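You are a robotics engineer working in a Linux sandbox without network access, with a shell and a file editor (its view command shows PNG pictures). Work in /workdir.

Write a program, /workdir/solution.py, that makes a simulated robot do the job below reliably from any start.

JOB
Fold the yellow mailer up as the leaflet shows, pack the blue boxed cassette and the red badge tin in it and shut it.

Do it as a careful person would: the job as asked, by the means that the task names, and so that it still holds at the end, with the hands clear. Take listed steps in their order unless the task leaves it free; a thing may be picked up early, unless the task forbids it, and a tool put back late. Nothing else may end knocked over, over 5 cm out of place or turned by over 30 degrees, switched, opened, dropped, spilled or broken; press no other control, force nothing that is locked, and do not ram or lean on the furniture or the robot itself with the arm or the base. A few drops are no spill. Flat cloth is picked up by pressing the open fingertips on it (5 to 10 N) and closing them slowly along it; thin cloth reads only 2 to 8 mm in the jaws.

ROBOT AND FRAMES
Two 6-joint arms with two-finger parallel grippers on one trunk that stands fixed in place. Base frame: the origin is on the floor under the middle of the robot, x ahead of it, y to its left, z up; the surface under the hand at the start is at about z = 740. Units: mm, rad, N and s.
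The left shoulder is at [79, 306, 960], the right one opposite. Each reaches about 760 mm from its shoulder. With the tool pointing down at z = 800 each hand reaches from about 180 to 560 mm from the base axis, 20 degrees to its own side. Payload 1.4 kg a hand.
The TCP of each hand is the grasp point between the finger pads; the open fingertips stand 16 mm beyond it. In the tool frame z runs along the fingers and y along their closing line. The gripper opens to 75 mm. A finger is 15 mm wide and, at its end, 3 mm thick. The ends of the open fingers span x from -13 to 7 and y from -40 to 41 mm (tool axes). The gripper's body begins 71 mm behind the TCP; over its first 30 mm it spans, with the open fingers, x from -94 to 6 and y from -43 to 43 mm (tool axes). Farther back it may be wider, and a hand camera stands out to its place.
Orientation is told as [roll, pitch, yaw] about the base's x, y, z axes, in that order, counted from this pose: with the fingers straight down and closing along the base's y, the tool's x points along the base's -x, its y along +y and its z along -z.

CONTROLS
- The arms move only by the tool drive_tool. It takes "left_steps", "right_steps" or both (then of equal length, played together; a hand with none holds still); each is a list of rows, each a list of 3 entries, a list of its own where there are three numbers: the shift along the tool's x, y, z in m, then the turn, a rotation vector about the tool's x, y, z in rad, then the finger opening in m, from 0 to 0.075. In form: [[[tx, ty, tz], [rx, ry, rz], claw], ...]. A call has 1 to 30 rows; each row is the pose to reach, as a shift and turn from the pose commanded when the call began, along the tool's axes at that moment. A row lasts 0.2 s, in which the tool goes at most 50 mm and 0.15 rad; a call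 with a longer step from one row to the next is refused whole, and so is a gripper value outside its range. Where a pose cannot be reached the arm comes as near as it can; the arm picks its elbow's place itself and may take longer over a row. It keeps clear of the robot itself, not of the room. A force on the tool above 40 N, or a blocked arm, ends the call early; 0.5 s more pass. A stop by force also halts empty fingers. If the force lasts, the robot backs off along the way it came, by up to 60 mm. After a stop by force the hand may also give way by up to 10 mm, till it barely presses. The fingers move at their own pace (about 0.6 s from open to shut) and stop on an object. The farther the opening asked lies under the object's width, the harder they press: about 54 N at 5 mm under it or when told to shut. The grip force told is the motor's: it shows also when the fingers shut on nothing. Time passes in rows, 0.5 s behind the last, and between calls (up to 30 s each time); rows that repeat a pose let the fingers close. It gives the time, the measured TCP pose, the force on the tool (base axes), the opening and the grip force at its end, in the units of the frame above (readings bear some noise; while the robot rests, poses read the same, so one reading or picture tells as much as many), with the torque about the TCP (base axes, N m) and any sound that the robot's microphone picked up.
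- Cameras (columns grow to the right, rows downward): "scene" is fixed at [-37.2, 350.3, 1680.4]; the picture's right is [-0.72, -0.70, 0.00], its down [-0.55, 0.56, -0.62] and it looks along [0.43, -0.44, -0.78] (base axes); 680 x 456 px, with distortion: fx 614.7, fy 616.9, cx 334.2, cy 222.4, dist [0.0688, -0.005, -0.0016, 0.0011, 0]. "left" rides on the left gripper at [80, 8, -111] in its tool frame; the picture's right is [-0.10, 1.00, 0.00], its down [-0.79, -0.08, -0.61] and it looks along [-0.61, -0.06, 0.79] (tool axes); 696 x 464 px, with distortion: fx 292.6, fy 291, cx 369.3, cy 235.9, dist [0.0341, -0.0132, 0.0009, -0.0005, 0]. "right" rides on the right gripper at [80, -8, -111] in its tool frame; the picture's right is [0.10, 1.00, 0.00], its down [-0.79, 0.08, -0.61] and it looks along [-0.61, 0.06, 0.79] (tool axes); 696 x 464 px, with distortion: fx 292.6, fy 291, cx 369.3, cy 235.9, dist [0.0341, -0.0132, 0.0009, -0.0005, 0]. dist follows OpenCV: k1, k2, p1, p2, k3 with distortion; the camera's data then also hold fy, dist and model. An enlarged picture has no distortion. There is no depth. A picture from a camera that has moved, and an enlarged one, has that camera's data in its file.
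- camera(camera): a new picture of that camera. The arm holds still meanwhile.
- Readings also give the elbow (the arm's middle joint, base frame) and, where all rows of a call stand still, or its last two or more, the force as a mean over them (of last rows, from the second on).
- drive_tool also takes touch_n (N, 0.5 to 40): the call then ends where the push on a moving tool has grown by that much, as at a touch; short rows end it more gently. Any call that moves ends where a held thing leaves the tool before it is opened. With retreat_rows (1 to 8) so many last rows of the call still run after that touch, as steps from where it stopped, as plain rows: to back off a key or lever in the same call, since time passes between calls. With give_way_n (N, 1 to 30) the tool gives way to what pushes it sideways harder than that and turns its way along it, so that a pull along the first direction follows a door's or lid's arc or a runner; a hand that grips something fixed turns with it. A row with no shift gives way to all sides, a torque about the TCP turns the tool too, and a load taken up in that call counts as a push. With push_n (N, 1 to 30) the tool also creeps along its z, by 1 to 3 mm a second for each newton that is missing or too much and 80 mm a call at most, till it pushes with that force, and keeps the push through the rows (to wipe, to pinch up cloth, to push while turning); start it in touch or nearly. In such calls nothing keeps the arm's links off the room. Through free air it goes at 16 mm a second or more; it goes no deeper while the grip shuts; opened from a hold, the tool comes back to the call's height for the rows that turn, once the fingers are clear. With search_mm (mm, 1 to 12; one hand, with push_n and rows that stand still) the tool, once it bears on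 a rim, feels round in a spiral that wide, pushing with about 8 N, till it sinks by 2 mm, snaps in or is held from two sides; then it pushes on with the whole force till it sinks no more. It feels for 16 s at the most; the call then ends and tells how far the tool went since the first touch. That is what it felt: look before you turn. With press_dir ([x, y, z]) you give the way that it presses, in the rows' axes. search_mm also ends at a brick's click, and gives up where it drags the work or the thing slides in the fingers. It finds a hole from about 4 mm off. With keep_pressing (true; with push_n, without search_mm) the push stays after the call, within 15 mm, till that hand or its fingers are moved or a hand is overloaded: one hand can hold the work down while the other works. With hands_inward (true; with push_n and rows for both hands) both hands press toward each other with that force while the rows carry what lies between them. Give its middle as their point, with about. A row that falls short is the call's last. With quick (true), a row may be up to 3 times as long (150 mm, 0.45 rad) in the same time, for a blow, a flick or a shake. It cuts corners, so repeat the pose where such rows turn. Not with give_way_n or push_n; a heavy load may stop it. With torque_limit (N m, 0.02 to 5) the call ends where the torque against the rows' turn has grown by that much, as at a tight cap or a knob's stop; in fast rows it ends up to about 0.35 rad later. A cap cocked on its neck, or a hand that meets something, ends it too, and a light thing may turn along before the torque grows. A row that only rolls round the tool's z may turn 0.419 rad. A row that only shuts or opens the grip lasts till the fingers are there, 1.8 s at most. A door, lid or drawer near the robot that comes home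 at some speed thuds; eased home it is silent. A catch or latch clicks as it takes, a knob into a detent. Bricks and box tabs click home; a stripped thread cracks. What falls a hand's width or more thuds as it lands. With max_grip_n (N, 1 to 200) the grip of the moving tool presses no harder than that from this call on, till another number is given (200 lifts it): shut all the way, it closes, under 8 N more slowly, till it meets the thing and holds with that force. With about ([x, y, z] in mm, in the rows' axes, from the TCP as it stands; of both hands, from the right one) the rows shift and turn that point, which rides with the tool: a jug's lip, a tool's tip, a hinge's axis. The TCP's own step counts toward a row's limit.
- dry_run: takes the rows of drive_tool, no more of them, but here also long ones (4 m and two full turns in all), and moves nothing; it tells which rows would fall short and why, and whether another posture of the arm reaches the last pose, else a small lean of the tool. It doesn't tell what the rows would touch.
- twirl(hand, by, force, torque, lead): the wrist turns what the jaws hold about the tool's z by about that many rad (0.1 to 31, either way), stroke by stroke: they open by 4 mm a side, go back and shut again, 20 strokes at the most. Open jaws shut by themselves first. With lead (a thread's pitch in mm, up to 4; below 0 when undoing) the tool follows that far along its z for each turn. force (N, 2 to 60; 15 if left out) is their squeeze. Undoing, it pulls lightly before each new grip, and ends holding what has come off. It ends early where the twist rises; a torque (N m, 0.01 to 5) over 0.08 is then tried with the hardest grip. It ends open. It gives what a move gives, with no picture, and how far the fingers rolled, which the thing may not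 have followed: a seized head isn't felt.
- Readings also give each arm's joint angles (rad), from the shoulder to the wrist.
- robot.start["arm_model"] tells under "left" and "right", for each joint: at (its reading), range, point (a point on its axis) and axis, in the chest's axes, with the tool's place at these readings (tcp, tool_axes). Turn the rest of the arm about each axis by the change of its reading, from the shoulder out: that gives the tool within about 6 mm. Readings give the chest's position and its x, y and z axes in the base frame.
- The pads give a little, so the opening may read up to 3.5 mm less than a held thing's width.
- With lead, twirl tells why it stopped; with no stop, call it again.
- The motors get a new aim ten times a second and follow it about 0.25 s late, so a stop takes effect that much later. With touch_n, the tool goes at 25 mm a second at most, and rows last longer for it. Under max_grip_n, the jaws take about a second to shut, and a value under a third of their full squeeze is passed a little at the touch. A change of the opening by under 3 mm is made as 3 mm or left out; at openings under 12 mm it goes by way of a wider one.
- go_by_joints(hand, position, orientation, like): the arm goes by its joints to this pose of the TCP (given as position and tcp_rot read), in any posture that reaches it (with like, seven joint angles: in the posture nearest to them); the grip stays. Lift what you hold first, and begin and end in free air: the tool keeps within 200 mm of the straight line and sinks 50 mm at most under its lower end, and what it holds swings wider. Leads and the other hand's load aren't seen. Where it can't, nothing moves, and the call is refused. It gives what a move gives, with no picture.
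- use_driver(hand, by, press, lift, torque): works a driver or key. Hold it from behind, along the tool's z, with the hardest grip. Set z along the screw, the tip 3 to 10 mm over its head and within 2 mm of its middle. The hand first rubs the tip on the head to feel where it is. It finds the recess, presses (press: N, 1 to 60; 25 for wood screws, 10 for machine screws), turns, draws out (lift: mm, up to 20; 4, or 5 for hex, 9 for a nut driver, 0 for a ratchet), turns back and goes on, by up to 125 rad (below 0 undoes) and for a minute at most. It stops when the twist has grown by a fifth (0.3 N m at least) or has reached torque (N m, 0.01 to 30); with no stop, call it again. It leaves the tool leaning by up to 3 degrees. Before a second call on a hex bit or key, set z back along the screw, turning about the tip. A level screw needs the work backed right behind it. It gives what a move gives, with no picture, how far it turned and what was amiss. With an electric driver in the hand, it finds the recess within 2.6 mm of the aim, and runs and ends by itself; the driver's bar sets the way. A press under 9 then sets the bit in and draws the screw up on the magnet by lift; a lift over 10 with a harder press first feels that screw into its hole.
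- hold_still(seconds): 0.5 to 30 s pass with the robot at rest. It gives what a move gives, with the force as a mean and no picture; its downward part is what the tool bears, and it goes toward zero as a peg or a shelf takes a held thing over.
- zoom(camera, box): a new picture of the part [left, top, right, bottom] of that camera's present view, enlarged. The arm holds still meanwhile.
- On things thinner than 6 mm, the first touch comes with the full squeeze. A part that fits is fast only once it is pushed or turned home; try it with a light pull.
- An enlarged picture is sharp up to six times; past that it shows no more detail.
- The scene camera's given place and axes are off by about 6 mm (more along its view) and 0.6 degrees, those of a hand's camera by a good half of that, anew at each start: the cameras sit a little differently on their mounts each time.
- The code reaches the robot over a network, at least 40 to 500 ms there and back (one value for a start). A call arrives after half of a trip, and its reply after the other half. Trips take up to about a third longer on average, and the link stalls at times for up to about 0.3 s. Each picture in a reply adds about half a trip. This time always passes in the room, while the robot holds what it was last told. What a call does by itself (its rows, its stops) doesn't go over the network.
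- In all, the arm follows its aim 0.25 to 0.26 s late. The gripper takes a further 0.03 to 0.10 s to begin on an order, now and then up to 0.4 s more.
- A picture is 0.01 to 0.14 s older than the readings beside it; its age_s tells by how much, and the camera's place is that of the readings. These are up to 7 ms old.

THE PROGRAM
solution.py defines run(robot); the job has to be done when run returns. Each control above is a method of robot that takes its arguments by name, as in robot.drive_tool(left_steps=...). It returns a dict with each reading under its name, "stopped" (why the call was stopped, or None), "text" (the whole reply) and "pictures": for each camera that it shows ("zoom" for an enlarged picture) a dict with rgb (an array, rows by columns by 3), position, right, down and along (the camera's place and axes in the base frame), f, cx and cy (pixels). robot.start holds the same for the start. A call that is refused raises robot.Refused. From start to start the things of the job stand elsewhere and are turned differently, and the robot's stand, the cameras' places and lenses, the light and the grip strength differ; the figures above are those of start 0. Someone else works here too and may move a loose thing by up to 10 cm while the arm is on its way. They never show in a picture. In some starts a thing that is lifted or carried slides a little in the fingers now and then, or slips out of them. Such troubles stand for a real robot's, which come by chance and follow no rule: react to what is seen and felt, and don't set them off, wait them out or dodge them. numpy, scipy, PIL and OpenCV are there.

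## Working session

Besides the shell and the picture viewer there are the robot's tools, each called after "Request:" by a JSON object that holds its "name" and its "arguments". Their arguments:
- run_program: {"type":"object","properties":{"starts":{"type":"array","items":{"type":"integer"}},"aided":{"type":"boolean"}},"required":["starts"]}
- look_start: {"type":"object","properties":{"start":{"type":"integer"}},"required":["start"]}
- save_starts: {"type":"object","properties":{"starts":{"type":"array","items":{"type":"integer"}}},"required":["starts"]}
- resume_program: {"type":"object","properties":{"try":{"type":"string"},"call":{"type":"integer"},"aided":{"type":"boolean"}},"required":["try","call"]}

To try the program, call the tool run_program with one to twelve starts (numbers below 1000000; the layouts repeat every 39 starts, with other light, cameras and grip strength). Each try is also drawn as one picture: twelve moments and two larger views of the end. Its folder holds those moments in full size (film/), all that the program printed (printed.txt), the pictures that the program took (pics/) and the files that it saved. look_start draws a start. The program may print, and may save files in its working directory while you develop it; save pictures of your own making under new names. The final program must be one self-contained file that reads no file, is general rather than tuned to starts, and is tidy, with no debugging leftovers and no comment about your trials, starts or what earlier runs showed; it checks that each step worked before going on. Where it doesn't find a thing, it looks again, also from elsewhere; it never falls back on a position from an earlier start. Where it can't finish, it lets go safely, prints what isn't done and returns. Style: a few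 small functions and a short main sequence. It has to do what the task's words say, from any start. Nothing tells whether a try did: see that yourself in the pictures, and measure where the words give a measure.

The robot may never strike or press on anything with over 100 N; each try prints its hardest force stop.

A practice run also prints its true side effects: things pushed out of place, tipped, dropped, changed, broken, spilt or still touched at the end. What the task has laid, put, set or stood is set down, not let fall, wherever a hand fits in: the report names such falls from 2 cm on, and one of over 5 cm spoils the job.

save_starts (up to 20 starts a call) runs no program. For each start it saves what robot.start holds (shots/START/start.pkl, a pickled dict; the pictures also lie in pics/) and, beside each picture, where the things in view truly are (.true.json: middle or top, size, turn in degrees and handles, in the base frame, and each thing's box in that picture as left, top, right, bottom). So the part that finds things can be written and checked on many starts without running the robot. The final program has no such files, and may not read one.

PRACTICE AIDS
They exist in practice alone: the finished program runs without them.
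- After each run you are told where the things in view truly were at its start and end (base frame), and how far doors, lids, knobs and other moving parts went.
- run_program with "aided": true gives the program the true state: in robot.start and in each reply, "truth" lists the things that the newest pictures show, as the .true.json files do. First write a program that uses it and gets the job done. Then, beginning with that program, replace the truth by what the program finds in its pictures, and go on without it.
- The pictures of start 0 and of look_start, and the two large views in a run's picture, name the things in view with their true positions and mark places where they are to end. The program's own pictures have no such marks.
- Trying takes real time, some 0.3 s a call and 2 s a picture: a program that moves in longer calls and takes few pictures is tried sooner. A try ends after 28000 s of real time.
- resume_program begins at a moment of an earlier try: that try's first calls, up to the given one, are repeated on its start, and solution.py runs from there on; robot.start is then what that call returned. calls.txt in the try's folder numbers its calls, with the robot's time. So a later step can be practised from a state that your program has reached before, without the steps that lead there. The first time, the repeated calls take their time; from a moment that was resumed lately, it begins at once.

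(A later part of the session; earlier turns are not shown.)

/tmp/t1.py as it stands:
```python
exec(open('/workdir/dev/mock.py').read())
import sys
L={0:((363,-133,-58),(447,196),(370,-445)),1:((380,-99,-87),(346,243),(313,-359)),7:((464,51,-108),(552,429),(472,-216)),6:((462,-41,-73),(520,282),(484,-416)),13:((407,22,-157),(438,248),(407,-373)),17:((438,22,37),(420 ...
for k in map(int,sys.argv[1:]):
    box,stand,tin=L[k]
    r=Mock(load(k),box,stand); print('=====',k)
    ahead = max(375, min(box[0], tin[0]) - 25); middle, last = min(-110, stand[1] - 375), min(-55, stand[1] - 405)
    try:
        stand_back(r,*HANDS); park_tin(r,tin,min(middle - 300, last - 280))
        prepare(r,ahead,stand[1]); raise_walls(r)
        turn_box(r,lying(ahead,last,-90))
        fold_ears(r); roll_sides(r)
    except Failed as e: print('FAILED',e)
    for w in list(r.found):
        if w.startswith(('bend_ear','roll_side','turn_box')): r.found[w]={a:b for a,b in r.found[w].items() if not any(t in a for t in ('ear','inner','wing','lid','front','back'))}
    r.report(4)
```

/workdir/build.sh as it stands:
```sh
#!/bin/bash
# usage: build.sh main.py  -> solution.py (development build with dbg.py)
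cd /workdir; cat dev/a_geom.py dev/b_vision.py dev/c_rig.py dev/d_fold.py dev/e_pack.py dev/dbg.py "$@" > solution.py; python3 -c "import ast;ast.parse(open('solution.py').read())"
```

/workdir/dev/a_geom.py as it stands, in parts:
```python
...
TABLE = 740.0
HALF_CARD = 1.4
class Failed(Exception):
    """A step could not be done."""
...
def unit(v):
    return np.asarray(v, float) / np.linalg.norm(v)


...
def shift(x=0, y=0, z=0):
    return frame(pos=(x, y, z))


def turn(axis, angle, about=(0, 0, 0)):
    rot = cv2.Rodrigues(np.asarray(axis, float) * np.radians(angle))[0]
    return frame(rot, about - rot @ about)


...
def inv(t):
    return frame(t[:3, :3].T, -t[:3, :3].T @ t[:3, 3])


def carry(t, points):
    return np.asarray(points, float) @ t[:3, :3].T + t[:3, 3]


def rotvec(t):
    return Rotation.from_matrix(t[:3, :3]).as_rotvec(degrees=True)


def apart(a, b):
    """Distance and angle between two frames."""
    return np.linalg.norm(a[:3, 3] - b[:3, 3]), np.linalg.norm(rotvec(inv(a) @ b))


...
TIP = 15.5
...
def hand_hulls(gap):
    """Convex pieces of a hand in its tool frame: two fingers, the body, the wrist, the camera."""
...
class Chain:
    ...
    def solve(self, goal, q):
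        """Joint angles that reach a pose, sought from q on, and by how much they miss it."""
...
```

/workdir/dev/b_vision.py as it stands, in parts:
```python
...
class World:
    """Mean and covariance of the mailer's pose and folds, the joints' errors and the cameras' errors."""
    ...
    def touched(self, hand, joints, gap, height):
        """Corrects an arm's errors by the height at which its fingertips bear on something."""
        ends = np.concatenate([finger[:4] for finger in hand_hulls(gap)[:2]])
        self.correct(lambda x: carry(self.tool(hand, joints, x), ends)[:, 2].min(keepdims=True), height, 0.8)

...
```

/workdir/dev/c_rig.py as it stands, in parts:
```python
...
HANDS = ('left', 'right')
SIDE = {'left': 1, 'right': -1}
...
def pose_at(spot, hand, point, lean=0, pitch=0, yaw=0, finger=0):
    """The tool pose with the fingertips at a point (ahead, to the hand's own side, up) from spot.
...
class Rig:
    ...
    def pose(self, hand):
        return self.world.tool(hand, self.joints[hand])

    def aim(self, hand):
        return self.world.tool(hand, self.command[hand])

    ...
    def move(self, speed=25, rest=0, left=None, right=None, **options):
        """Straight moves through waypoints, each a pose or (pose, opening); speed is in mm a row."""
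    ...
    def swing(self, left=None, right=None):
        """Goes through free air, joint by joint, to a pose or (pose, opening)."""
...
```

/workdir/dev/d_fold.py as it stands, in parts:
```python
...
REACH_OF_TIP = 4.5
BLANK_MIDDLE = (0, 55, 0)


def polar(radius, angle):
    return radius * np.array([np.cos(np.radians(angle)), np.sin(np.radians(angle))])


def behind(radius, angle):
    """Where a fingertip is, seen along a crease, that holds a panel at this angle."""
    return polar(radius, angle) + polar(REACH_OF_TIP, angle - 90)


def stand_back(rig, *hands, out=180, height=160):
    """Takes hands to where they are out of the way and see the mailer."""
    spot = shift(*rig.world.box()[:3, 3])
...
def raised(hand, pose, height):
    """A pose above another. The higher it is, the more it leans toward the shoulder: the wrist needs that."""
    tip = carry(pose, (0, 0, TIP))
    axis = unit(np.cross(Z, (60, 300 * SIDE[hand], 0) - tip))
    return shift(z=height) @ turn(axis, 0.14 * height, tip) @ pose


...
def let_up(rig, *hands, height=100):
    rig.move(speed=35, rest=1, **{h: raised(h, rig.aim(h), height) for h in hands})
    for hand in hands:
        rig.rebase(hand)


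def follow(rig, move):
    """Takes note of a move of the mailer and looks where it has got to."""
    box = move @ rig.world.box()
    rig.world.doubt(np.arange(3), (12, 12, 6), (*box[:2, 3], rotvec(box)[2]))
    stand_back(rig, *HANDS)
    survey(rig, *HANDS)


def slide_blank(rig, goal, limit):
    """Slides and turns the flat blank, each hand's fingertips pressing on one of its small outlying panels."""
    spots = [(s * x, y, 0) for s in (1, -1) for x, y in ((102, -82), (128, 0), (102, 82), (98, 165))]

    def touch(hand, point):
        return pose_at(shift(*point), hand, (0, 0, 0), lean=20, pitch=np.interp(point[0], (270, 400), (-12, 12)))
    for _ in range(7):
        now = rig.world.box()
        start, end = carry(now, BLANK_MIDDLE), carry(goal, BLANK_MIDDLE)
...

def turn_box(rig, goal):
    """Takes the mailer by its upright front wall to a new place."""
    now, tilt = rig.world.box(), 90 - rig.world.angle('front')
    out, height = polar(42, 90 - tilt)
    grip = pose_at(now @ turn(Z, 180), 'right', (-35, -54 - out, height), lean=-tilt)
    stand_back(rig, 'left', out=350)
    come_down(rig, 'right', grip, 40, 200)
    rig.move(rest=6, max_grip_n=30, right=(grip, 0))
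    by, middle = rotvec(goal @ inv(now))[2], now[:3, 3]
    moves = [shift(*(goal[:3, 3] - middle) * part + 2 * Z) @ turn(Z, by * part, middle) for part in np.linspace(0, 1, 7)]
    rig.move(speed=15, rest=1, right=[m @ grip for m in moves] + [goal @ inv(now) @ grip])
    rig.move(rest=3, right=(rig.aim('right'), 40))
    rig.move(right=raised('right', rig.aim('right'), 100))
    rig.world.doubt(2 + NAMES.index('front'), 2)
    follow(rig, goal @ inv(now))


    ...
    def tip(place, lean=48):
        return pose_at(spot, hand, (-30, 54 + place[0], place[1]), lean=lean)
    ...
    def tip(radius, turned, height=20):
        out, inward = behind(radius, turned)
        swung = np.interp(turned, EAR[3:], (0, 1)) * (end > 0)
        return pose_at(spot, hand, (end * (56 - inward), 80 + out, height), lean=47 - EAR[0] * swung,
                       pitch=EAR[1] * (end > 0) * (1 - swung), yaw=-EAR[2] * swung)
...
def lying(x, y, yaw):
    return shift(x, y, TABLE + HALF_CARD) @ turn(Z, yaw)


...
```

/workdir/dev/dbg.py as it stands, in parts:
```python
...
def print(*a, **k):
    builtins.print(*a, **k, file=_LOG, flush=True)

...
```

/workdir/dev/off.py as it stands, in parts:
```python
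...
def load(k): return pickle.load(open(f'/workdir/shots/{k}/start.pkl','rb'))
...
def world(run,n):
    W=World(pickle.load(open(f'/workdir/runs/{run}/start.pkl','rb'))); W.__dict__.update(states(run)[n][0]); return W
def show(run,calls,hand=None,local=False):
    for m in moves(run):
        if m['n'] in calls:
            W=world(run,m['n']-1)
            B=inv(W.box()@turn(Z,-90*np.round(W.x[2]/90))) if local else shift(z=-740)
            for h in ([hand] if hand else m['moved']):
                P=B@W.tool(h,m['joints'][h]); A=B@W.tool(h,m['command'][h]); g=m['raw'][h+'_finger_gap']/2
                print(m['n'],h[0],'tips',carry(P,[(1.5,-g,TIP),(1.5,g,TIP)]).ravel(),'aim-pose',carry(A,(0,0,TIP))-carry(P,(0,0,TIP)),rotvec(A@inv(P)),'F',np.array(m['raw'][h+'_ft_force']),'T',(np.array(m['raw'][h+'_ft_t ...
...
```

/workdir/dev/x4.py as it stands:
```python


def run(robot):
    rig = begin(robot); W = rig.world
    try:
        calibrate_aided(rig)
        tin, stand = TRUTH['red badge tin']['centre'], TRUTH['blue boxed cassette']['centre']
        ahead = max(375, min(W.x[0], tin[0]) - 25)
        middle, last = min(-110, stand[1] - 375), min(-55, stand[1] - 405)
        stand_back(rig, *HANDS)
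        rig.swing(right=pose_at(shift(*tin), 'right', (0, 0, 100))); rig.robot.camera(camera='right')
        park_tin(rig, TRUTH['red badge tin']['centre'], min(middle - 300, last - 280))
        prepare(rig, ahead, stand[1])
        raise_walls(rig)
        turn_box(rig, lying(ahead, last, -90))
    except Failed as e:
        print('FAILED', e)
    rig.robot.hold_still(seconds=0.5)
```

```bash
cd /workdir
python3 - <<'EOF'
p='dev/d_fold.py'; s=open(p).read()
a=s.index('def slide_blank('); b=s.index('def turn_box(')
s=s[:a]+'''def touching(hand, point):
    """The pose with the fingertips at a point, leaning toward the shoulder as far as the reach asks."""
    toward = ((60, 300 * SIDE[hand], 0) - point) * (1, 1, 0)
    lean = np.interp(np.linalg.norm(toward), (340, 620), (0, 36))
    return turn(unit(np.cross(Z, toward)), lean, point) @ pose_at(shift(*point), hand, (0, 0, 0))


def plan_slide(now, goal, limit):
    """The best next stroke toward the goal: the blank's moves and each hand's nook in its outline."""
    start, end = carry(now, BLANK_MIDDLE), carry(goal, BLANK_MIDDLE)
    whole, plans = rotvec(goal @ inv(now))[2], []
    for by in np.clip(whole, -70, 70) * np.array([1, 0.75, 0.5, 0.25, 0]):
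        moves = [shift(*(end - start) * min(2 * p, 1)) @ turn(Z, by * p * p, start) for p in np.linspace(0, 1, 9)]
        for pair in NOOK_PAIRS:
            left, right = (np.array([carry(move @ now, nook[0]) for move in moves]) for nook in pair)
            strain = np.max([np.hypot(left[:, 0] - 60, left[:, 1] - 300) - 570, left[:, 1] - limit + 135,
                             np.hypot(right[:, 0] - 60, right[:, 1] + 300) - 570, right[:, 1] - left[:, 1] + 130,
                             max(300, end[0] - 85) - np.minimum(left, right)[:, 0]])
            plans.append((max(strain, 0) + 0.05 * strain - 0.3 * abs(by), moves, dict(zip(HANDS, pair))))
    return min(plans, key=lambda plan: plan[0])[1:]


def slide_blank(rig, goal, limit):
    """Slides and turns the flat blank between two fingertips set in opposite nooks of its outline."""
    for _ in range(7):
        now = rig.world.box()
        if np.linalg.norm(carry(now, BLANK_MIDDLE) - carry(goal, BLANK_MIDDLE)) < 20 and apart(now, goal)[1] < 6:
            return
        moves, nooks = plan_slide(now, goal, limit)

        def tips(move, out, height=0):
            return {h: touching(h, carry(move @ now, point + out * way) + (height - HALF_CARD) * Z)
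                    for h, (point, way) in nooks.items()}
        rig.move(max_grip_n=200, rest=2, **{h: (rig.aim(h), 0) for h in HANDS})
        rig.swing(**{h: raised(h, pose, 80) for h, pose in tips(moves[0], 16).items()})
        rig.move(**tips(moves[0], 16, 6))
        rig.move(rest=7, push_n=4, **tips(moves[0], 16, 6))
        route = [tips(move, -8, 6) for move in moves]
        rig.move(speed=8, rest=1, push_n=4, **route[0])
        rig.move(speed=18, rest=1, push_n=4, **{h: [step[h] for step in route[1:]] for h in HANDS})
        lags = {h: (pose[:3, 3] - rig.pose(h)[:3, 3]) * (1, 1, 0) for h, pose in tips(moves[-1], 0).items()}
        rig.move(speed=10, push_n=4, **tips(moves[-1], 16, 6))
        print('lags', lags, rotvec(moves[-1]), rig.world.x[:3], carry(moves[-1], now[:3, 3]))
        let_up(rig, *HANDS)
        follow(rig, moves[-1])
    raise Failed('the blank does not follow the fingers')


'''+s[b:]
s=s.replace('''BLANK_MIDDLE = (0, 55, 0)
''','''BLANK_MIDDLE = (0, 55, 0)


def nook_pairs():
    """Inner corners of the outline that face each other: a fingertip's place in each and the way out of it."""
    front, back, notch, tuck = np.array([[(134.5, -60, 0), (0.7, -0.7, 0)], [(134.5, 60, 0), (0.7, 0.7, 0)],
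                                         [(96, 119.5, 0), (0.98, 0.2, 0)], [(73, 218, 0), (0.8, 0.6, 0)]])
    pairs = [(a * (s, 1, 1), b * (-s, 1, 1)) for s in (1, -1)
             for a, b in ((notch, notch), (front, back), (front, notch), (front, tuck))]
    return pairs + [pair[::-1] for pair in pairs]


NOOK_PAIRS = nook_pairs()
''')
open(p,'w').write(s)
EOF
cat > /tmp/t3.py <<'EOF'
exec(open('/workdir/dev/mock.py').read())
import json,glob
W=World(load(0)); rs=np.random.RandomState(0)
lay=[]
for k in range(20):
    tr={t['name']:t for f in glob.glob(f'/workdir/shots/{k}/pics/*.true.json') for t in (lambda j: j if isinstance(j,list) else j.get('things',[]))(json.load(open(f)))}
    try: lay.append((k,tr['yellow mailer']['centre'][:2]+[tr['yellow mailer']['yaw']],tr.get('blue boxed cassette',tr.get('cassette stand'))['centre'],tr['red badge tin']['centre']))
    except Exception as e: print(k,'missing',e)
pickle.dump(lay,open('/tmp/lay.pkl','wb'))
for k,box,stand,tin in lay:
    ahead = max(375, min(box[0], tin[0]) - 25); middle=min(-110, stand[1] - 375)
    now=lying(*box); s=f'{k} {box} {stand[:2]} {tin[:2]}'
    for goal in (lying(ahead - 55, middle, -90),lying(ahead, middle + 55, 180)):
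        s+=' |'
        for _ in range(6):
            if np.linalg.norm(carry(now, BLANK_MIDDLE) - carry(goal, BLANK_MIDDLE)) < 20 and apart(now, goal)[1] < 6: break
            mv,nooks=plan_slide(now,goal,stand[1]); bad=''
            P={h:np.array([carry(m@now,n[0]) for m in mv]) for h,n in nooks.items()}
            for h in P:
                for p in P[h]:
                    if W.chains[h].solve(touching(h,p),W.chains[h].zero)[1]>1: bad='!'+h[0]
                    if W.chains[h].solve(raised(h,touching(h,p),100),W.chains[h].zero)[1]>1: bad+='^'+h[0]
            s+=f' {rotvec(mv[-1])[2]:.0f}(x{min(p[:,0].min() for p in P.values()):.0f} y{P["left"][:,1].max()-stand[1]:.0f}{bad})'
            now=mv[-1]@now
    print(s)
EOF
python3 /tmp/t3.py
```

```text
0 [363.0, -133.0, -58.0] [447.0, 196.0] [370.0, -445.0] | -32(x395 y-184) | 0(x440 y-279) 0(x440 y-279) 0(x440 y-279) 0(x440 y-279) 0(x440 y-279) 0(x440 y-279)
1 [380.0, -99.0, -87.0] [346.0, 243.0] [313.0, -359.0] | -3(x436 y-240) | -18(x408 y-279) -70(x306 y-199)
2 [376.0, 76.0, -71.0] [451.0, 380.0] [403.0, -278.0] | -19(x414 y-174) | -35(x373 y-394) -55(x302 y-313)
3 [367.0, 29.0, -87.0] [410.0, 371.0] [366.0, -248.0] | -3(x436 y-240) | -35(x373 y-385) -55(x302 y-304)
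4 [367.0, -10.0, -101.0] [406.0, 311.0] [371.0, -336.0] | 11(x425 y-250) | -35(x373 y-325) -55(x302 y-244)
5 [405.0, -147.0, -15.0] [447.0, 256.0] [368.0, -365.0] | -53(x320 y-259) -22(x398 y-262) | -35(x373 y-279) -55(x302 y-198)
6 [462.0, -41.0, -73.0] [520.0, 282.0] [484.0, -416.0] | -4(x355 y-177) -13(x479 y-284) | 0(x501 y-296) 0(x502 y-296) 0(x502 y-296) 0(x502 y-296) 0(x502 y-296) 0(x502 y-296)
7 [464.0, 51.0, -108.0] [552.0, 429.0] [472.0, -216.0] | 5(x359 y-232) 14(x479 y-443) | 0(x504 y-443) 0(x504 y-443) 0(x504 y-443) 0(x504 y-443) 0(x504 y-443) 0(x504 y-443)
8 [365.0, -71.0, -120.0] [392.0, 234.0] [362.0, -399.0] | 30(x398 y-279) | -18(x408 y-279) -70(x306 y-199)
9 [363.0, 49.0, -86.0] [443.0, 321.0] [386.0, -299.0] | -4(x434 y-168) | -35(x373 y-335) -55(x302 y-254)
10 [455.0, -43.0, -44.0] [530.0, 365.0] [460.0, -258.0] | -34(x344 y-271) -11(x474 y-368) | -18(x463 y-379) -53(x361 y-298) -15(x371 y-321)
11 [430.0, 15.0, -125.0] [484.0, 333.0] [458.0, -343.0] | 18(x336 y-173) 18(x438 y-347) | -18(x438 y-347) -70(x336 y-267)
12 [349.0, 81.0, -126.0] [390.0, 349.0] [408.0, -276.0] | 36(x385 y-261) | -35(x373 y-363) -55(x302 y-282)
13 [407.0, 22.0, -157.0] [438.0, 248.0] [407.0, -373.0] | 50(x311 y-118) 17(x416 y-279) | -18(x415 y-279) -70(x313 y-199)
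14 [394.0, -43.0, -81.0] [457.0, 252.0] [470.0, -392.0] | -9(x428 y-181) | -35(x373 y-279) -55(x302 y-198)
15 [406.0, -122.0, 36.0] [392.0, 268.0] [368.0, -374.0] | 0(x332 y-262) 0(x334 y-295) 0(x334 y-295) 0(x334 y-295) 0(x334 y-295) 0(x334 y-295) | 70(x333 y-243) 35(x343 y-201) 10(x314 y-204) 0(x314 y-212) 0(x314 y-212) 0(x314 y-212)
16 [447.0, 15.0, -74.0] [453.0, 312.0] [429.0, -327.0] | -4(x319 y-151) -12(x447 y-315) | -18(x437 y-326) -70(x335 y-246)
17 [438.0, 22.0, 37.0] [420.0, 410.0] [420.0, -220.0] | 0(x357 y-235) 0(x357 y-411) 0(x357 y-411) 0(x357 y-411) 0(x357 y-411) 0(x357 y-411) | 70(x351 y-386) 53(x309 y-343) 0(x309 y-365) 0(x309 y-365) 0(x309 y-365) 0(x309 y-365)
18 [389.0, -47.0, -106.0] [413.0, 271.0] [386.0, -360.0] | 16(x418 y-259) | -35(x373 y-285) -55(x302 y-204)
19 [392.0, 98.0, -156.0] [422.0, 346.0] [379.0, -292.0] | 49(x303 y-138) 17(x410 y-360) | -35(x373 y-360) -55(x302 y-279)
```

```bash
cd /workdir && cat > /tmp/t4.py <<'EOF'
exec(open('/workdir/dev/mock.py').read())
W=World(load(0)); ch=W.chains['left']
for az in (0,-25,-45,-60):
    s=f'az {az}: '
    for lean in (0,10,20,30,36,42,48):
        best=0
        for d in range(400,760,10):
            p=np.r_[(60,300)+polar(d,az),740]; toward=((60,300,0)-p)*(1,1,0)
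            T=turn(unit(np.cross(Z,toward)),lean,p)@pose_at(shift(*p),'left',(0,0,0))
            q,m=ch.solve(T,ch.zero)
            if m<1 and np.minimum(q-ch.limits[0],ch.limits[1]-q).min()>5: best=d; zz=min(carry(T,h[4:] if i<2 else h)[:,2].min()-740 for i,h in enumerate(hand_hulls(0)))
        s+=f' {lean}:{best}({zz:.0f})'
    print(s)
EOF
python3 /tmp/t4.py
```

```text
az 0:  0:490(74) 10:530(71) 20:580(67) 30:620(45) 36:650(30) 42:670(15) 48:690(-1)
az -25:  0:490(74) 10:540(70) 20:580(64) 30:630(45) 36:650(30) 42:680(14) 48:700(-1)
az -45:  0:500(74) 10:550(69) 20:590(60) 30:640(48) 36:660(38) 42:680(23) 48:700(9)
az -60:  0:510(74) 10:560(68) 20:600(58) 30:640(45) 36:670(37) 42:690(29) 48:710(20)
```

```bash
cd /workdir && python3 - <<'EOF'
p='dev/d_fold.py'; s=open(p).read()
s=s.replace("(340, 620), (0, 36))","(400, 650), (0, 38))")
a=s.index('def plan_slide('); b=s.index('def slide_blank(')
s=s[:a]+'''def plan_slide(now, goal, limit):
    """The best next stroke toward the goal: the blank's moves and each hand's nook in its outline."""
    start, end = carry(now, BLANK_MIDDLE), carry(goal, BLANK_MIDDLE)
    whole, plans = rotvec(goal @ inv(now))[2], []
    for by, x, y in product(np.clip(whole, -70, 70) * np.array([1, 0.7, 0.4, 0]), (0, -30, 30), (0, 40, 80)):
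        moves = [shift(*(end + (x, y, 0) - start) * min(2 * p, 1)) @ turn(Z, by * p * p, start) for p in np.linspace(0, 1, 9)]
        for pair in NOOK_PAIRS:
            left, right = (np.array([carry(move @ now, nook[0]) for move in moves]) for nook in pair)
            strain = np.max([np.hypot(left[:, 0] - 60, left[:, 1] - 300) - 630, left[:, 1] - limit + 120,
                             np.hypot(right[:, 0] - 60, right[:, 1] + 300) - 630, right[:, 1] - left[:, 1] + 100,
                             max(295, end[0] - 90) - np.minimum(left, right)[:, 0]])
            cost = max(strain, 0) + 0.03 * (strain + np.hypot(x, y)) + 5 * bool(x or y) - 0.5 * abs(by)
            plans.append((cost, moves, dict(zip(HANDS, pair))))
    return min(plans, key=lambda plan: plan[0])[1:]


'''+s[b:]
open(p,'w').write(s)
p='dev/a_geom.py'; s=open(p).read()
s="from itertools import product\n\n"+s
open(p,'w').write(s)
EOF
python3 /tmp/t3.py
```

```text
0 [363.0, -133.0, -58.0] [447.0, 196.0] [370.0, -445.0] | -32(x395 y-184) | -49(x345 y-279) -41(x302 y-200)
1 [380.0, -99.0, -87.0] [346.0, 243.0] [313.0, -359.0] | -3(x436 y-240) | -49(x345 y-279) -41(x302 y-200)
2 [376.0, 76.0, -71.0] [451.0, 380.0] [403.0, -278.0] | -19(x414 y-174) | -49(x345 y-394) -41(x302 y-315)
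3 [367.0, 29.0, -87.0] [410.0, 371.0] [366.0, -248.0] | -3(x436 y-240) | -49(x345 y-385) -41(x302 y-306)
4 [367.0, -10.0, -101.0] [406.0, 311.0] [371.0, -336.0] | 11(x425 y-250) | -49(x345 y-325) -41(x302 y-246)
5 [405.0, -147.0, -15.0] [447.0, 256.0] [368.0, -365.0] | -70(x302 y-259) -5(x433 y-274) | -49(x345 y-279) -41(x302 y-200)
6 [462.0, -41.0, -73.0] [520.0, 282.0] [484.0, -416.0] | -17(x479 y-196) | -49(x407 y-296) -41(x364 y-217)
7 [464.0, 51.0, -108.0] [552.0, 429.0] [472.0, -216.0] | 18(x479 y-324) | -49(x409 y-443) -41(x366 y-364)
8 [365.0, -71.0, -120.0] [392.0, 234.0] [362.0, -399.0] | 30(x398 y-279) | -49(x345 y-279) -41(x302 y-200)
9 [363.0, 49.0, -86.0] [443.0, 321.0] [386.0, -299.0] | -4(x434 y-168) | -49(x345 y-335) -41(x302 y-256)
10 [455.0, -43.0, -44.0] [530.0, 365.0] [460.0, -258.0] | -46(x429 y-255) | -49(x400 y-379) -41(x357 y-300)
11 [430.0, 15.0, -125.0] [484.0, 333.0] [458.0, -343.0] | 35(x420 y-308) | -49(x375 y-347) -41(x332 y-268)
12 [349.0, 81.0, -126.0] [390.0, 349.0] [408.0, -276.0] | 36(x385 y-261) | -49(x345 y-363) -41(x302 y-284)
13 [407.0, 22.0, -157.0] [438.0, 248.0] [407.0, -373.0] | 67(x297 y-118) -0(x446 y-279) | -49(x352 y-279) -41(x309 y-200)
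14 [394.0, -43.0, -81.0] [457.0, 252.0] [470.0, -392.0] | -9(x428 y-181) | -49(x345 y-279) -41(x302 y-200)
15 [406.0, -122.0, 36.0] [392.0, 268.0] [368.0, -374.0] | 0(x332 y-262) 0(x334 y-295) 0(x334 y-295) 0(x334 y-295) 0(x334 y-295) 0(x334 y-295) | 70(x333 y-243) 49(x302 y-201) 0(x302 y-217) 0(x302 y-217) 0(x302 y-217) 0(x302 y-217)
16 [447.0, 15.0, -74.0] [453.0, 312.0] [429.0, -327.0] | -16(x447 y-172) | -49(x374 y-326) -41(x331 y-247)
17 [438.0, 22.0, 37.0] [420.0, 410.0] [420.0, -220.0] | -28(x310 y-235) -70(x323 y-342) -29(x405 y-405) | -49(x365 y-424) -41(x322 y-345)
18 [389.0, -47.0, -106.0] [413.0, 271.0] [386.0, -360.0] | 16(x418 y-259) | -49(x345 y-285) -41(x302 y-206)
19 [392.0, 98.0, -156.0] [422.0, 346.0] [379.0, -292.0] | 46(x312 y-138) 20(x403 y-360) | -49(x345 y-360) -41(x302 y-281)
```

```bash
cd /workdir && sed -i 's/(0, -30, 30), (0, 40, 80))/(0, -30, 30, 60), (0, 40, 80))/' dev/d_fold.py && python3 /tmp/t3.py | grep -E "^(15|17|13|5) "; cat > /tmp/t5.py <<'EOF'
src=open('/tmp/t3.py').read()
src=src.replace("for k,box,stand,tin in lay:","lay=[(k,[b[0],b[1],float(rs.randint(-180,180))],s,t) for k,b,s,t in lay]\nfor k,box,stand,tin in lay:").replace("for goal in (lying(ahead - 55, middle, -90),lying(ahead, middle + 55, 180)):","for goal in (lying(ahead - 55, middle, -90),):").replace("pickle.dump(lay,open('/tmp/lay.pkl','wb'))","")
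exec(src)
EOF
python3 /tmp/t5.py
```

```text
5 [405.0, -147.0, -15.0] [447.0, 256.0] [368.0, -365.0] | -70(x302 y-259) -5(x433 y-274) | -49(x345 y-279) -41(x302 y-200)
13 [407.0, 22.0, -157.0] [438.0, 248.0] [407.0, -373.0] | 67(x297 y-118) -0(x446 y-279) | -49(x352 y-279) -41(x309 y-200)
15 [406.0, -122.0, 36.0] [392.0, 268.0] [368.0, -374.0] | -28(x318 y-237) -70(x322 y-200) -28(x387 y-263) | -49(x345 y-282) -41(x302 y-203)
17 [438.0, 22.0, 37.0] [420.0, 410.0] [420.0, -220.0] | -49(x300 y-235) -70(x330 y-405) -8(x449 y-416) | -49(x365 y-424) -41(x322 y-345)
0 [363.0, -133.0, -8.0] [447.0, 196.0] [370.0, -445.0] | -70(x285 y-197) -12(x418 y-268)
1 [380.0, -99.0, -133.0] [346.0, 243.0] [313.0, -359.0] | 43(x378 y-279)
2 [376.0, 76.0, -63.0] [451.0, 380.0] [403.0, -278.0] | -27(x402 y-164)
3 [367.0, 29.0, 12.0] [410.0, 371.0] [366.0, -248.0] | -70(x250 y-144) -32(x379 y-365)
4 [367.0, -10.0, 143.0] [406.0, 311.0] [371.0, -336.0] | 28(x296 y-192) 70(x319 y-245) 29(x385 y-325)
5 [405.0, -147.0, 71.0] [447.0, 256.0] [368.0, -365.0] | -70(x303 y-259) -70(x316 y-197) -21(x401 y-262)
6 [462.0, -41.0, 15.0] [520.0, 282.0] [484.0, -416.0] | -70(x336 y-232) -35(x435 y-276)
7 [464.0, 51.0, 179.0] [552.0, 429.0] [472.0, -216.0] | 70(x380 y-320) 21(x465 y-443)
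8 [365.0, -71.0, -171.0] [392.0, 234.0] [362.0, -399.0] | 70(x318 y-198) 11(x425 y-279)
9 [363.0, 49.0, 31.0] [443.0, 321.0] [386.0, -299.0] | -49(x272 y-120) -70(x325 y-315) -2(x437 y-333)
10 [455.0, -43.0, 97.0] [530.0, 365.0] [460.0, -258.0] | 70(x355 y-267) 70(x338 y-300) 33(x432 y-379)
11 [430.0, 15.0, 62.0] [484.0, 333.0] [458.0, -343.0] | -70(x316 y-177) -70(x320 y-328) -12(x448 y-336)
12 [349.0, 81.0, 112.0] [390.0, 349.0] [408.0, -276.0] | 70(x297 y-121) 70(x307 y-283) 18(x407 y-363)
13 [407.0, 22.0, -93.0] [438.0, 248.0] [407.0, -373.0] | 3(x443 y-136)
14 [394.0, -43.0, -110.0] [457.0, 252.0] [470.0, -392.0] | 20(x412 y-246)
15 [406.0, -122.0, -92.0] [392.0, 268.0] [368.0, -374.0] | 2(x437 y-282)
16 [447.0, 15.0, 134.0] [453.0, 312.0] [429.0, -327.0] | 49(x324 y-159) 70(x333 y-246) 17(x438 y-326)
17 [438.0, 22.0, 13.0] [420.0, 410.0] [420.0, -220.0] | -70(x313 y-192) -33(x397 y-404)
18 [389.0, -47.0, -141.0] [413.0, 271.0] [386.0, -360.0] | 51(x366 y-285)
19 [392.0, 98.0, -93.0] [422.0, 346.0] [379.0, -292.0] | 3(x436 y-158)
```

```bash
cd /workdir && python3 /tmp/t1.py 13 0 7 2>&1 | grep -v "lags\|turn_box" | cut -c1-200; ./build.sh dev/x_common.py dev/x4.py
```

```text
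===== 13
let_up:67<slide_blank:124 l:camera/shelf=5
come_down:51<hold_down:62 r:body/tuck=6
let_up:67<bend_wall:207 r:body/tuck=5
roll_side:278<roll_sides:333 l:body/cassette=-10
time 429.1 pics 28
===== 0
let_up:67<slide_blank:124 r:camera/shelf=12
release_base:236<fold_ears:327 r:J7=-3
roll_side:278<roll_sides:333 l:body/cassette=-8
release_base:236<roll_sides:334 r:J7=-3
time 408.40000000000003 pics 26
===== 7
come_down:51<hold_down:62 r:body/tuck=4
time 408.20000000000005 pics 26
```

Request:
{"name": "run_program", "arguments": {"starts": [13], "aided": true}}

```text
start 13: the program ran to its end; ended at 166 s after 112 calls; force stops 0; side effects: none; picture: runs/022_start13/film.png
truly, at the start (base frame, mm): yellow mailer middle [407.0, 22.0, 741.0], turned -157.0 degrees; blue boxed cassette middle [438.0, 248.0, 783.0], turned -88.0 degrees; yellow mailer inside top [409.0, 19.0, 743.0], turned -157.0 degrees; red badge tin middle [407.0, -373.0, 749.0], turned -175.0 degrees; yellow mailer right back ear middle [344.0, -95.0, 741.0], turned to 0.0 degrees (shut 90.0, open 0.0); yellow mailer right lid wing middle [386.0, -169.0, 741.0], turned to 0.0 degrees (shut 90.0, open 0.0); yellow mailer right wall top middle [271.0, -35.0, 741.0], turned to 0.0 degrees (shut 90.0, open 0.0); yellow mailer right inner wall middle [240.0, -48.0, 741.0], turned to 0.0 degrees (shut 90.0, open 0.0); yellow mailer right outer wall middle [302.0, -22.0, 741.0], turned to -0.0 degrees (shut 90.0, open 0.0); yellow mailer back wall middle [440.0, -56.0, 741.0], turned to -0.0 degrees (shut 90.0, open 0.0); yellow mailer lid middle [473.0, -132.0, 741.0], turned to -0.0 degrees (shut 90.0, open 0.0); order slip middle [520.0, 730.0, 880.0], its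 own corners [[415.0, 804.0, 880.0], [415.0, 656.0, 880.0], [625.0, 656.0, 880.0], [625.0, 804.0, 880.0]], 99% lying open; yellow mailer right front ear middle [279.0, 58.0, 741.0], turned to -0.0 degrees (shut 90.0, open 0.0); yellow mailer tuck flap middle [504.0, -205.0, 741.0], turned to -0.0 degrees (shut 90.0, open 0.0); yellow mailer front wall middle [374.0, 100.0, 741.0], turned to 0.0 degrees (shut 90.0, open 0.0); cassette stand middle [438.0, 248.0, 750.0], turned -88.0 degrees
truly, at the end (base frame, mm): yellow mailer middle [320.0, -115.0, 742.0], turned -98.0 degrees; blue boxed cassette middle [438.0, 249.0, 783.0], turned -89.0 degrees; yellow mailer inside top [324.0, -116.0, 743.0], turned -98.0 degrees; red badge tin middle [406.0, -436.0, 749.0], turned -175.0 degrees; yellow mailer right inner wall middle [294.0, -294.0, 742.0], turned to 0.0 degrees (shut 90.0, open 0.0); yellow mailer left inner wall middle [345.0, 64.0, 742.0], turned to 0.1 degrees (shut 90.0, open 0.0); yellow mailer left wall top middle [340.0, 31.0, 742.0], turned to 0.5 degrees (shut 90.0, open 0.0); yellow mailer right wall top middle [299.0, -261.0, 742.0], turned to -0.0 degrees (shut 90.0, open 0.0); yellow mailer left front ear middle [252.0, -1.0, 742.0], turned to 0.0 degrees (shut 90.0, open 0.0); yellow mailer left outer wall middle [336.0, -2.0, 742.0], turned to -0.0 degrees (shut 90.0, open 0.0); yellow mailer right outer wall middle [304.0, -228.0, 742.0], turned to -0.0 degrees (shut 90.0, open 0.0); yellow mailer right front ear middle [223.0, -206.0, 742.0], turned to 0.0 degrees (shut 90.0, open 0.0); yellow mailer right back ear middle [388.0, -229.0, 742.0], turned to 0.0 degrees (shut 90.0, open 0.0); yellow mailer left back ear middle [417.0, -24.0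, 742.0], turned to 0.0 degrees (shut 90.0, open 0.0); yellow mailer front wall middle [236.0, -103.0, 742.0], turned to 0.0 degrees (shut 90.0, open 0.0); yellow mailer right lid wing middle [473.0, -232.0, 742.0], turned to -0.1 degrees (shut 90.0, open 0.0)
truly, parts that move: yellow mailer right back ear turns from 90 (shut) to 0 (open) degrees: 0 at the start, 0 to 0 on the way, 0 at the end; yellow mailer right lid wing turns from 90 (shut) to 0 (open) degrees: 0 at the start, -0.1 to 0 on the way, -0.1 at the end; yellow mailer right wall top turns from 90 (shut) to 0 (open) degrees: 0 at the start, 0 to 0 on the way, -0 at the end; yellow mailer right inner wall turns from 90 (shut) to 0 (open) degrees: 0 at the start, 0 to 0 on the way, 0 at the end; yellow mailer right outer wall turns from 90 (shut) to 0 (open) degrees: -0 at the start, -0 to -0 on the way, -0 at the end; yellow mailer back wall turns from 90 (shut) to 0 (open) degrees: -0 at the start, -0 to -0 on the way, -0 at the end; yellow mailer lid turns from 90 (shut) to 0 (open) degrees: -0 at the start, -0 to 0.2 on the way, 0.1 at the end; yellow mailer right front ear turns from 90 (shut) to 0 (open) degrees: -0 at the start, -0 to -0 on the way, 0 at the end
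```

```bash
cd /workdir && cat runs/022_start13/log.txt | cut -c1-260 | tail -n +5
```

```text
lags {'left': array([-19.3,   5.5,  -0. ]), 'right': array([25.8, -8. ,  0. ])} [ 0.   0.  65.8] [ 405.3   25.9 -155.8] [ 355.3 -126.   741.4]
[33] fit4 lr found [592 692] box [ 337.6  -90.2 -106.8] err [1.6 1.8 1.2] tilt 0
lags {'left': array([-28.3,   7.7,  -0. ]), 'right': array([14.9, -0.4,  0. ])} [ 0.   0.  16.8] [ 337.6  -90.2 -106.8] [ 325.3 -126.   741.4]
[46] fit5 lr found [655 766] box [ 324.5  -87.6 -101.1] err [1.5 2.4 0.9] tilt 0
lags {'left': array([-12.3,   4.8,  -0. ]), 'right': array([18.7, -4.6,  0. ])} [ 0.   0.  11.1] [ 324.5  -87.6 -101.1] [ 325.3 -126.   741.4]
[59] fit6 lr found [648 753] box [ 321.6 -100.1  -98.5] err [1.6 2.9 0.5] tilt 0
lags {'left': array([-11.5,   4.8,  -0. ]), 'right': array([17.3, -0.1,  0. ])} [0.  0.  8.5] [ 321.6 -100.1  -98.5] [ 325.3 -126.   741.4]
[72] fit7 lr found [637 749] box [ 321.6 -110.9  -97.2] err [0.6 4.1 0.8] tilt 0
lags {'left': array([-9.5, -1.8, -0. ]), 'right': array([14.9,  5.4,  0. ])} [0.  0.  7.2] [ 321.6 -110.9  -97.2] [ 325.3 -126.   741.4]
[85] fit8 lr found [633 746] box [ 321.5 -110.9  -97.2] err [0.5 4.1 0.8] tilt 0
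lags {'left': array([-7.5,  2.4, -0. ]), 'right': array([14.4,  6.4,  0. ])} [0.  0.  7.2] [ 321.5 -110.9  -97.2] [ 325.3 -126.   741.4]
[98] fit9 lr found [635 745] box [ 322.4 -111.2  -97.3] err [1.4 3.8 0.7] tilt 0
lags {'left': array([-5.6,  6.9, -0. ]), 'right': array([15. ,  5.2,  0. ])} [0.  0.  7.3] [ 322.4 -111.2  -97.3] [ 325.3 -126.   741.4]
[111] fit10 lr found [644 746] box [ 321.2 -111.6  -97. ] err [1.2 3.4 1. ] tilt 0
FAILED the blank does not follow the fingers
```

```bash
cd /workdir && python3 -c "
exec(open('dev/off.py').read())
show('022_start13',list(range(22,28))+list(range(36,41))+list(range(75,80)))
"
```

```text
22 l tips [503.7 149.9  79.5 503.7 149.9  79.5] aim-pose [5.3 0.7 0.3] [ 0.5 -0.8  0.9] F [-5.7  3.   0.5] T [ 2.  8. -7.] 
22 r tips [ 297.8 -101.4   79.8  297.8 -101.4   79.8] aim-pose [3.9 2.5 0. ] [ 0.8 -0.9 -1.7] F [ 4.6  1.8 -0.7] T [-3.  6. 10.] 
23 l tips [513.  147.8   7.2 513.  147.8   7.2] aim-pose [-4.1  2.8 -1.2] [0.6 1.2 0.5] F [-8.2  3.4  1.4] T [-6. -2. -5.] 
23 r tips [298.3 -97.4   8.3 298.3 -97.4   8.3] aim-pose [ 3.3 -1.5 -2.3] [-0.3 -0.3 -0.8] F [-3.7 -4.3  1. ] T [3. 5. 7.] 
24 l tips [511.3 148.5   3.1 511.3 148.5   3.1] aim-pose [-2.4  2.1  2.9] [ 0.3 -0.1  0.6] F [-8.2  2.6  8. ] T [ 0.  5. -7.] 
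24 r tips [297.8 -97.9  -0.3 297.8 -97.9  -0.3] aim-pose [ 3.8 -1.   6.3] [-0.  -0.4 -0.6] F [-1.6 -2.2 10.2] T [ 8. -4.  4.] 
25 l tips [510.2 144.4   3.6 510.2 144.4   3.6] aim-pose [ -9.6 -16.    2.4] [-3.9  1.6  0.7] F [8.4 5.4 8.2] T [  5.  13. -14.] 
25 r tips [299.1 -92.1   0.8 299.1 -92.1   0.8] aim-pose [11.  15.4  5.3] [ 3.7 -1.9 -1.5] F [-4.1 -7.7  7.1] T [ -3. -11.   4.] 
26 l tips [315.3   3.2   6.5 315.3   3.2   6.5] aim-pose [-14.4  -0.3  -0.6] [-0.6  2.8  0.8] F [ 7.4 -1.7  7.8] T [  4.  -4. -10.] 
26 r tips [ 388.4 -252.4   -1.5  388.4 -252.4   -1.5] aim-pose [21.3 -2.5  7.6] [-0.4 -4.3  0.6] F [-10.    0.1   6.5] T [ 5.  3. -7.] 
27 l tips [299.    8.5   6.9 299.    8.5   6.9] aim-pose [-14.9  11.2  -1. ] [ 1.9  2.7 -0.2] F [ 6.  -3.3  7.3] T [ 7.  2. -6.] 
27 r tips [ 401.9 -262.5   -1.8  401.9 -262.5   -1.8] aim-pose [24.6 -9.1  8. ] [-1.8 -4.8  1. ] F [-10.1   2.1   7.2] T [ 5. -3. -7.] 
36 l tips [490.1 -22.1   9.1 490.1 -22.1   9.1] aim-pose [-2.7  3.5 -3.2] [1.2 0.9 0.2] F [-7.3  6.3  0.6] T [-6.  0. -2.] 
36 r tips [ 425.  -231.2    6.6  425.  -231.2    6.6] aim-pose [-2.1 -1.3 -0.6] [-0.5  0.7 -0.6] F [-5.8 -0.6  1.9] T [ 5. -3.  6.] 
37 l tips [488.7 -20.6   5.5 488.7 -20.6   5.5] aim-pose [-1.3  1.9  0.5] [ 0.5 -0.1  0.2] F [-8.8  5.8  6.8] T [5. 5. 1.] 
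37 r tips [ 421.8 -232.2   -2.5  421.8 -232.2   -2.5] aim-pose [ 1.  -0.4  8.5] [-0.2 -0.3 -0.6] F [-3.4 -1.   9. ] T [13.  5.  3.] 
38 l tips [486.3 -24.7   6.1 486.3 -24.7   6.1] aim-pose [-10.3 -15.   -0.2] [-3.7  2.1  0.2] F [7.8 2.4 7.8] T [  9.  13. -14.] 
38 r tips [ 422.1 -225.    -2.2  422.1 -225.    -2.2] aim-pose [ 2.9 16.3  8.2] [ 3.8 -0.7 -1.5] F [-5.9 -6.5  8.5] T [ 7. -9.  5.] 
39 l tips [475.  -37.6   6.1 475.  -37.6   6.1] aim-pose [-31.8  -0.3  -0.3] [-0.7  6.7 -0.9] F [ 9.8 -2.2  5.8] T [ 14. -10.   1.] 
39 r tips [ 429.1 -222.1   -1.6  429.1 -222.1   -1.6] aim-pose [14.1  7.9  7.7] [ 1.7 -3.  -0.6] F [-9.9 -3.2  6.4] T [ 3. -7. -2.] 
40 l tips [473.  -32.3   5.4 473.  -32.3   5.4] aim-pose [-24.9  17.9   0.5] [ 3.5  4.6 -0.9] F [-2.3  2.7  5.5] T [-1. -4.  3.] 
40 r tips [ 432.5 -230.8   -1.7  432.5 -230.8   -1.7] aim-pose [15.5 -6.8  7.8] [-1.6 -3.4  1.1] F [-10.1   2.7   5.6] T [ -2. -11.  -7.] 
75 l tips [460.4 -19.    8.9 460.4 -19.    8.9] aim-pose [-3.1  3.5 -2.9] [ 1.1  0.6 -0.4] F [-7.3  6.2  1.2] T [-13.  -4.   2.] 
75 r tips [ 431.3 -235.2    8.   431.3 -235.2    8. ] aim-pose [-1.9 -1.9 -2. ] [-0.5  0.9 -0.5] F [-6.5 -1.4  1.5] T [ 8. -5.  1.] 
76 l tips [458.6 -17.1   5.  458.6 -17.1   5. ] aim-pose [-1.2  1.6  1. ] [ 0.4 -0.2 -0.3] F [-7.9  4.5  8.6] T [1. 9. 0.] 
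76 r tips [ 427.7 -236.3   -2.4  427.7 -236.3   -2.4] aim-pose [ 1.7 -0.8  8.4] [-0.2 -0.2 -0.4] F [-2.2 -0.6  8.2] T [11. 13.  1.] 
77 l tips [456.4 -20.7   5.5 456.4 -20.7   5.5] aim-pose [ -6.8 -17.5   0.5] [-3.9  1.4  0.1] F [8.7 2.8 8.9] T [ 10.  11. -14.] 
77 r tips [ 427.2 -230.7   -2.4  427.2 -230.7   -2.4] aim-pose [ 0.3 17.5  8.4] [ 4.2 -0.  -2. ] F [-2.2 -7.2  7.3] T [ 6. -3. 12.] 
78 l tips [455.  -27.7   5.7 455.  -27.7   5.7] aim-pose [-11.8 -10.1   0.3] [-2.3  2.2 -0. ] F [5.5 3.1 7. ] T [  5.  11. -10.] 
78 r tips [ 429.1 -228.4   -1.8  429.1 -228.4   -1.8] aim-pose [14.1 14.2  7.9] [ 3.4 -3.  -1.2] F [-8.3 -5.1  5.9] T [-2. -8. 11.] 
79 l tips [457.7 -22.6   5.8 457.7 -22.6   5.8] aim-pose [-9.7  8.3  0.1] [ 1.7  2.  -0.5] F [ 6.3 -5.3  3.7] T [1. 8. 5.] 
79 r tips [ 430.1 -233.3   -1.8  430.1 -233.3   -1.8] aim-pose [17.9 -4.4  7.9] [-0.6 -3.8  0.9] F [-9.6  0.   6.4] T [-2.  1. -7.] 
```

```bash
cd /workdir && python3 - <<'EOF'
p='dev/d_fold.py'; s=open(p).read()
a=s.index('def slide_blank('); b=s.index('def turn_box(')
s=s[:a]+'''def slide_blank(rig, goal, limit):
    """Slides and turns the flat blank between two fingertips set in opposite nooks of its outline."""
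    for _ in range(7):
        now = rig.world.box()
        if np.linalg.norm(carry(now, BLANK_MIDDLE) - carry(goal, BLANK_MIDDLE)) < 20 and apart(now, goal)[1] < 6:
            return
        moves, nooks = plan_slide(now, goal, limit)

        def tips(out):
            return {h: np.array([carry(move @ now, point + out * way) - HALF_CARD * Z for move in moves])
                    for h, (point, way) in nooks.items()}

        def glide(routes, **options):
            rig.move(push_n=4, **options, **{h: [touching(h, p + 6 * Z) for p in route] for h, route in routes.items()})
        rig.move(max_grip_n=200, rest=2, **{h: (rig.aim(h), 0) for h in HANDS})
        rig.swing(**{h: raised(h, touching(h, route[0]), 80) for h, route in tips(14).items()})
        rig.move(**{h: touching(h, route[0] + 6 * Z) for h, route in tips(14).items()})
        glide({h: route[:1] for h, route in tips(14).items()}, rest=7)
        for hand in HANDS:
            rig.world.touched(hand, rig.joints[hand], 0, TABLE - 0.3)
        glide({h: route[:1] for h, route in tips(-DRAG).items()}, speed=10, rest=1)
        routes = {h: [b + DRAG * unit(b - a + 1e-3 * X) for a, b in zip(route, route[1:])] for h, route in tips(-6).items()}
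        glide(routes, speed=18, rest=1)
        for _ in range(2):
            lags = {h: (route[-1] - rig.tip(h)) * (1, 1, 0) for h, route in tips(0).items()}
            print('lags', lags)
            if max(map(np.linalg.norm, lags.values())) > 5:
                routes = {h: [route[-1] + lags[h].clip(-12, 12)] for h, route in routes.items()}
                glide(routes, speed=8, rest=1)
        glide({h: route[-1:] for h, route in tips(DRAG + 5).items()}, speed=15)
        print('planned', rotvec(moves[-1]), rig.world.x[:3], carry(moves[-1], now[:3, 3]))
        let_up(rig, *HANDS)
        follow(rig, moves[-1])
    raise Failed('the blank does not follow the fingers')


'''+s[b:]
s=s.replace('''BLANK_MIDDLE = (0, 55, 0)
''','''BLANK_MIDDLE = (0, 55, 0)
DRAG = 20  # how far a fingertip that slides on the table trails its aim
''')
open(p,'w').write(s)
p='dev/c_rig.py'; s=open(p).read()
s=s.replace('''    def aim(self, hand):''','''    def tip(self, hand):
        return carry(self.pose(hand), (1.5, 0, TIP))

    def aim(self, hand):''')
open(p,'w').write(s)
EOF
python3 /tmp/t1.py 13 0 7 2>&1 | grep -v "lags\|turn_box\|planned" | cut -c1-200; ./build.sh dev/x_common.py dev/x4.py
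```

```text
===== 13
glide:117<slide_blank:133 l:camera/shelf=6
let_up:68<slide_blank:135 l:camera/shelf=12 r:camera/shelf=13
come_down:52<hold_down:63 r:body/tuck=6
let_up:68<bend_wall:218 r:body/tuck=5
roll_side:289<roll_sides:344 l:body/cassette=-10
time 440.40000000000003 pics 28
===== 0
let_up:68<slide_blank:135 r:camera/shelf=20
release_base:247<fold_ears:338 r:J7=-3
roll_side:289<roll_sides:344 l:body/cassette=-8
release_base:247<roll_sides:345 r:J7=-3
time 417.6 pics 26
===== 7
come_down:52<hold_down:63 r:body/tuck=4
time 418.0 pics 26
```

Request:
{"name": "run_program", "arguments": {"starts": [13], "aided": true}}

```text
start 13: the program ran to its end; ended at 398 s after 253 calls; force stops 1, the hardest at 46 N; side effects: none; picture: runs/023_start13/film.png
truly, at the start (base frame, mm): yellow mailer middle [407.0, 22.0, 741.0], turned -157.0 degrees; blue boxed cassette middle [438.0, 248.0, 783.0], turned -88.0 degrees; yellow mailer inside top [409.0, 19.0, 743.0], turned -157.0 degrees; red badge tin middle [407.0, -373.0, 749.0], turned -175.0 degrees; yellow mailer right back ear middle [344.0, -95.0, 741.0], turned to 0.0 degrees (shut 90.0, open 0.0); yellow mailer right lid wing middle [386.0, -169.0, 741.0], turned to 0.0 degrees (shut 90.0, open 0.0); yellow mailer right wall top middle [271.0, -35.0, 741.0], turned to 0.0 degrees (shut 90.0, open 0.0); yellow mailer right inner wall middle [240.0, -48.0, 741.0], turned to 0.0 degrees (shut 90.0, open 0.0); yellow mailer right outer wall middle [302.0, -22.0, 741.0], turned to -0.0 degrees (shut 90.0, open 0.0); yellow mailer back wall middle [440.0, -56.0, 741.0], turned to -0.0 degrees (shut 90.0, open 0.0); yellow mailer lid middle [473.0, -132.0, 741.0], turned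 to -0.0 degrees (shut 90.0, open 0.0); order slip middle [520.0, 730.0, 880.0], its own corners [[415.0, 804.0, 880.0], [415.0, 656.0, 880.0], [625.0, 656.0, 880.0], [625.0, 804.0, 880.0]], 99% lying open; yellow mailer right front ear middle [279.0, 58.0, 741.0], turned to -0.0 degrees (shut 90.0, open 0.0); yellow mailer tuck flap middle [504.0, -205.0, 741.0], turned to -0.0 degrees (shut 90.0, open 0.0); yellow mailer front wall middle [374.0, 100.0, 741.0], turned to 0.0 degrees (shut 90.0, open 0.0); cassette stand middle [438.0, 248.0, 750.0], turned -88.0 degrees
truly, at the end (base frame, mm): yellow mailer middle [381.0, -103.0, 742.0], turned 171.0 degrees; blue boxed cassette middle [438.0, 248.0, 783.0], turned -88.0 degrees; yellow mailer inside top [380.0, -107.0, 743.0], turned 171.0 degrees; red badge tin middle [406.0, -438.0, 749.0], turned -175.0 degrees; yellow mailer tuck flap middle [365.0, -199.0, 887.0], turned to -5.8 degrees (shut 90.0, open 0.0); yellow mailer lid middle [364.0, -207.0, 809.0], turned to 83.8 degrees (shut 90.0, open 0.0); yellow mailer right lid wing middle [271.0, -193.0, 809.0], turned to -1.3 degrees (shut 90.0, open 0.0); yellow mailer left lid wing middle [457.0, -224.0, 809.0], turned to -5.1 degrees (shut 90.0, open 0.0); yellow mailer back wall middle [367.0, -186.0, 749.0], turned to 14.6 degrees (shut 90.0, open 0.0); yellow mailer right front ear middle [291.0, -5.0, 746.0], turned to 0.9 degrees (shut 90.0, open 0.0); yellow mailer right back ear middle [265.0, -168.0, 749.0], turned to 1.0 degrees (shut 90.0, open 0.0); yellow mailer front wall middle [394.0, -21.0, 746.0], turned to 8.6 degrees (shut 90.0, open 0.0); yellow mailer left back ear middle [470.0, -201.0, 749.0], turned to -0.2 degrees (shut 90.0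, open 0.0); cassette stand middle [438.0, 248.0, 750.0], turned -88.0 degrees; yellow mailer right outer wall middle [268.0, -85.0, 742.0], turned to 0.2 degrees (shut 90.0, open 0.0); yellow mailer left front ear middle [496.0, -38.0, 746.0], turned to -0.5 degrees (shut 90.0, open 0.0)
truly, parts that move: yellow mailer right back ear turns from 90 (shut) to 0 (open) degrees: 0 at the start, 0 to 1.3 on the way, 1 at the end; yellow mailer right lid wing turns from 90 (shut) to 0 (open) degrees: 0 at the start, -12.7 to 1.4 on the way, -1.3 at the end; yellow mailer right wall top turns from 90 (shut) to 0 (open) degrees: 0 at the start, -0.5 to 5.2 on the way, -0.4 at the end; yellow mailer right inner wall turns from 90 (shut) to 0 (open) degrees: 0 at the start, 0 to 52.7 on the way, 23.1 at the end; yellow mailer right outer wall turns from 90 (shut) to 0 (open) degrees: -0 at the start, -0.1 to 0.7 on the way, 0.2 at the end; yellow mailer back wall turns from 90 (shut) to 0 (open) degrees: -0 at the start, -0.2 to 39.9 on the way, 14.6 at the end; yellow mailer lid turns from 90 (shut) to 0 (open) degrees: -0 at the start, -0.2 to 142.8 on the way, 83.8 at the end; yellow mailer right front ear turns from 90 (shut) to 0 (open) degrees: -0 at the start, -0 to 1.3 on the way, 0.9 at the end
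```

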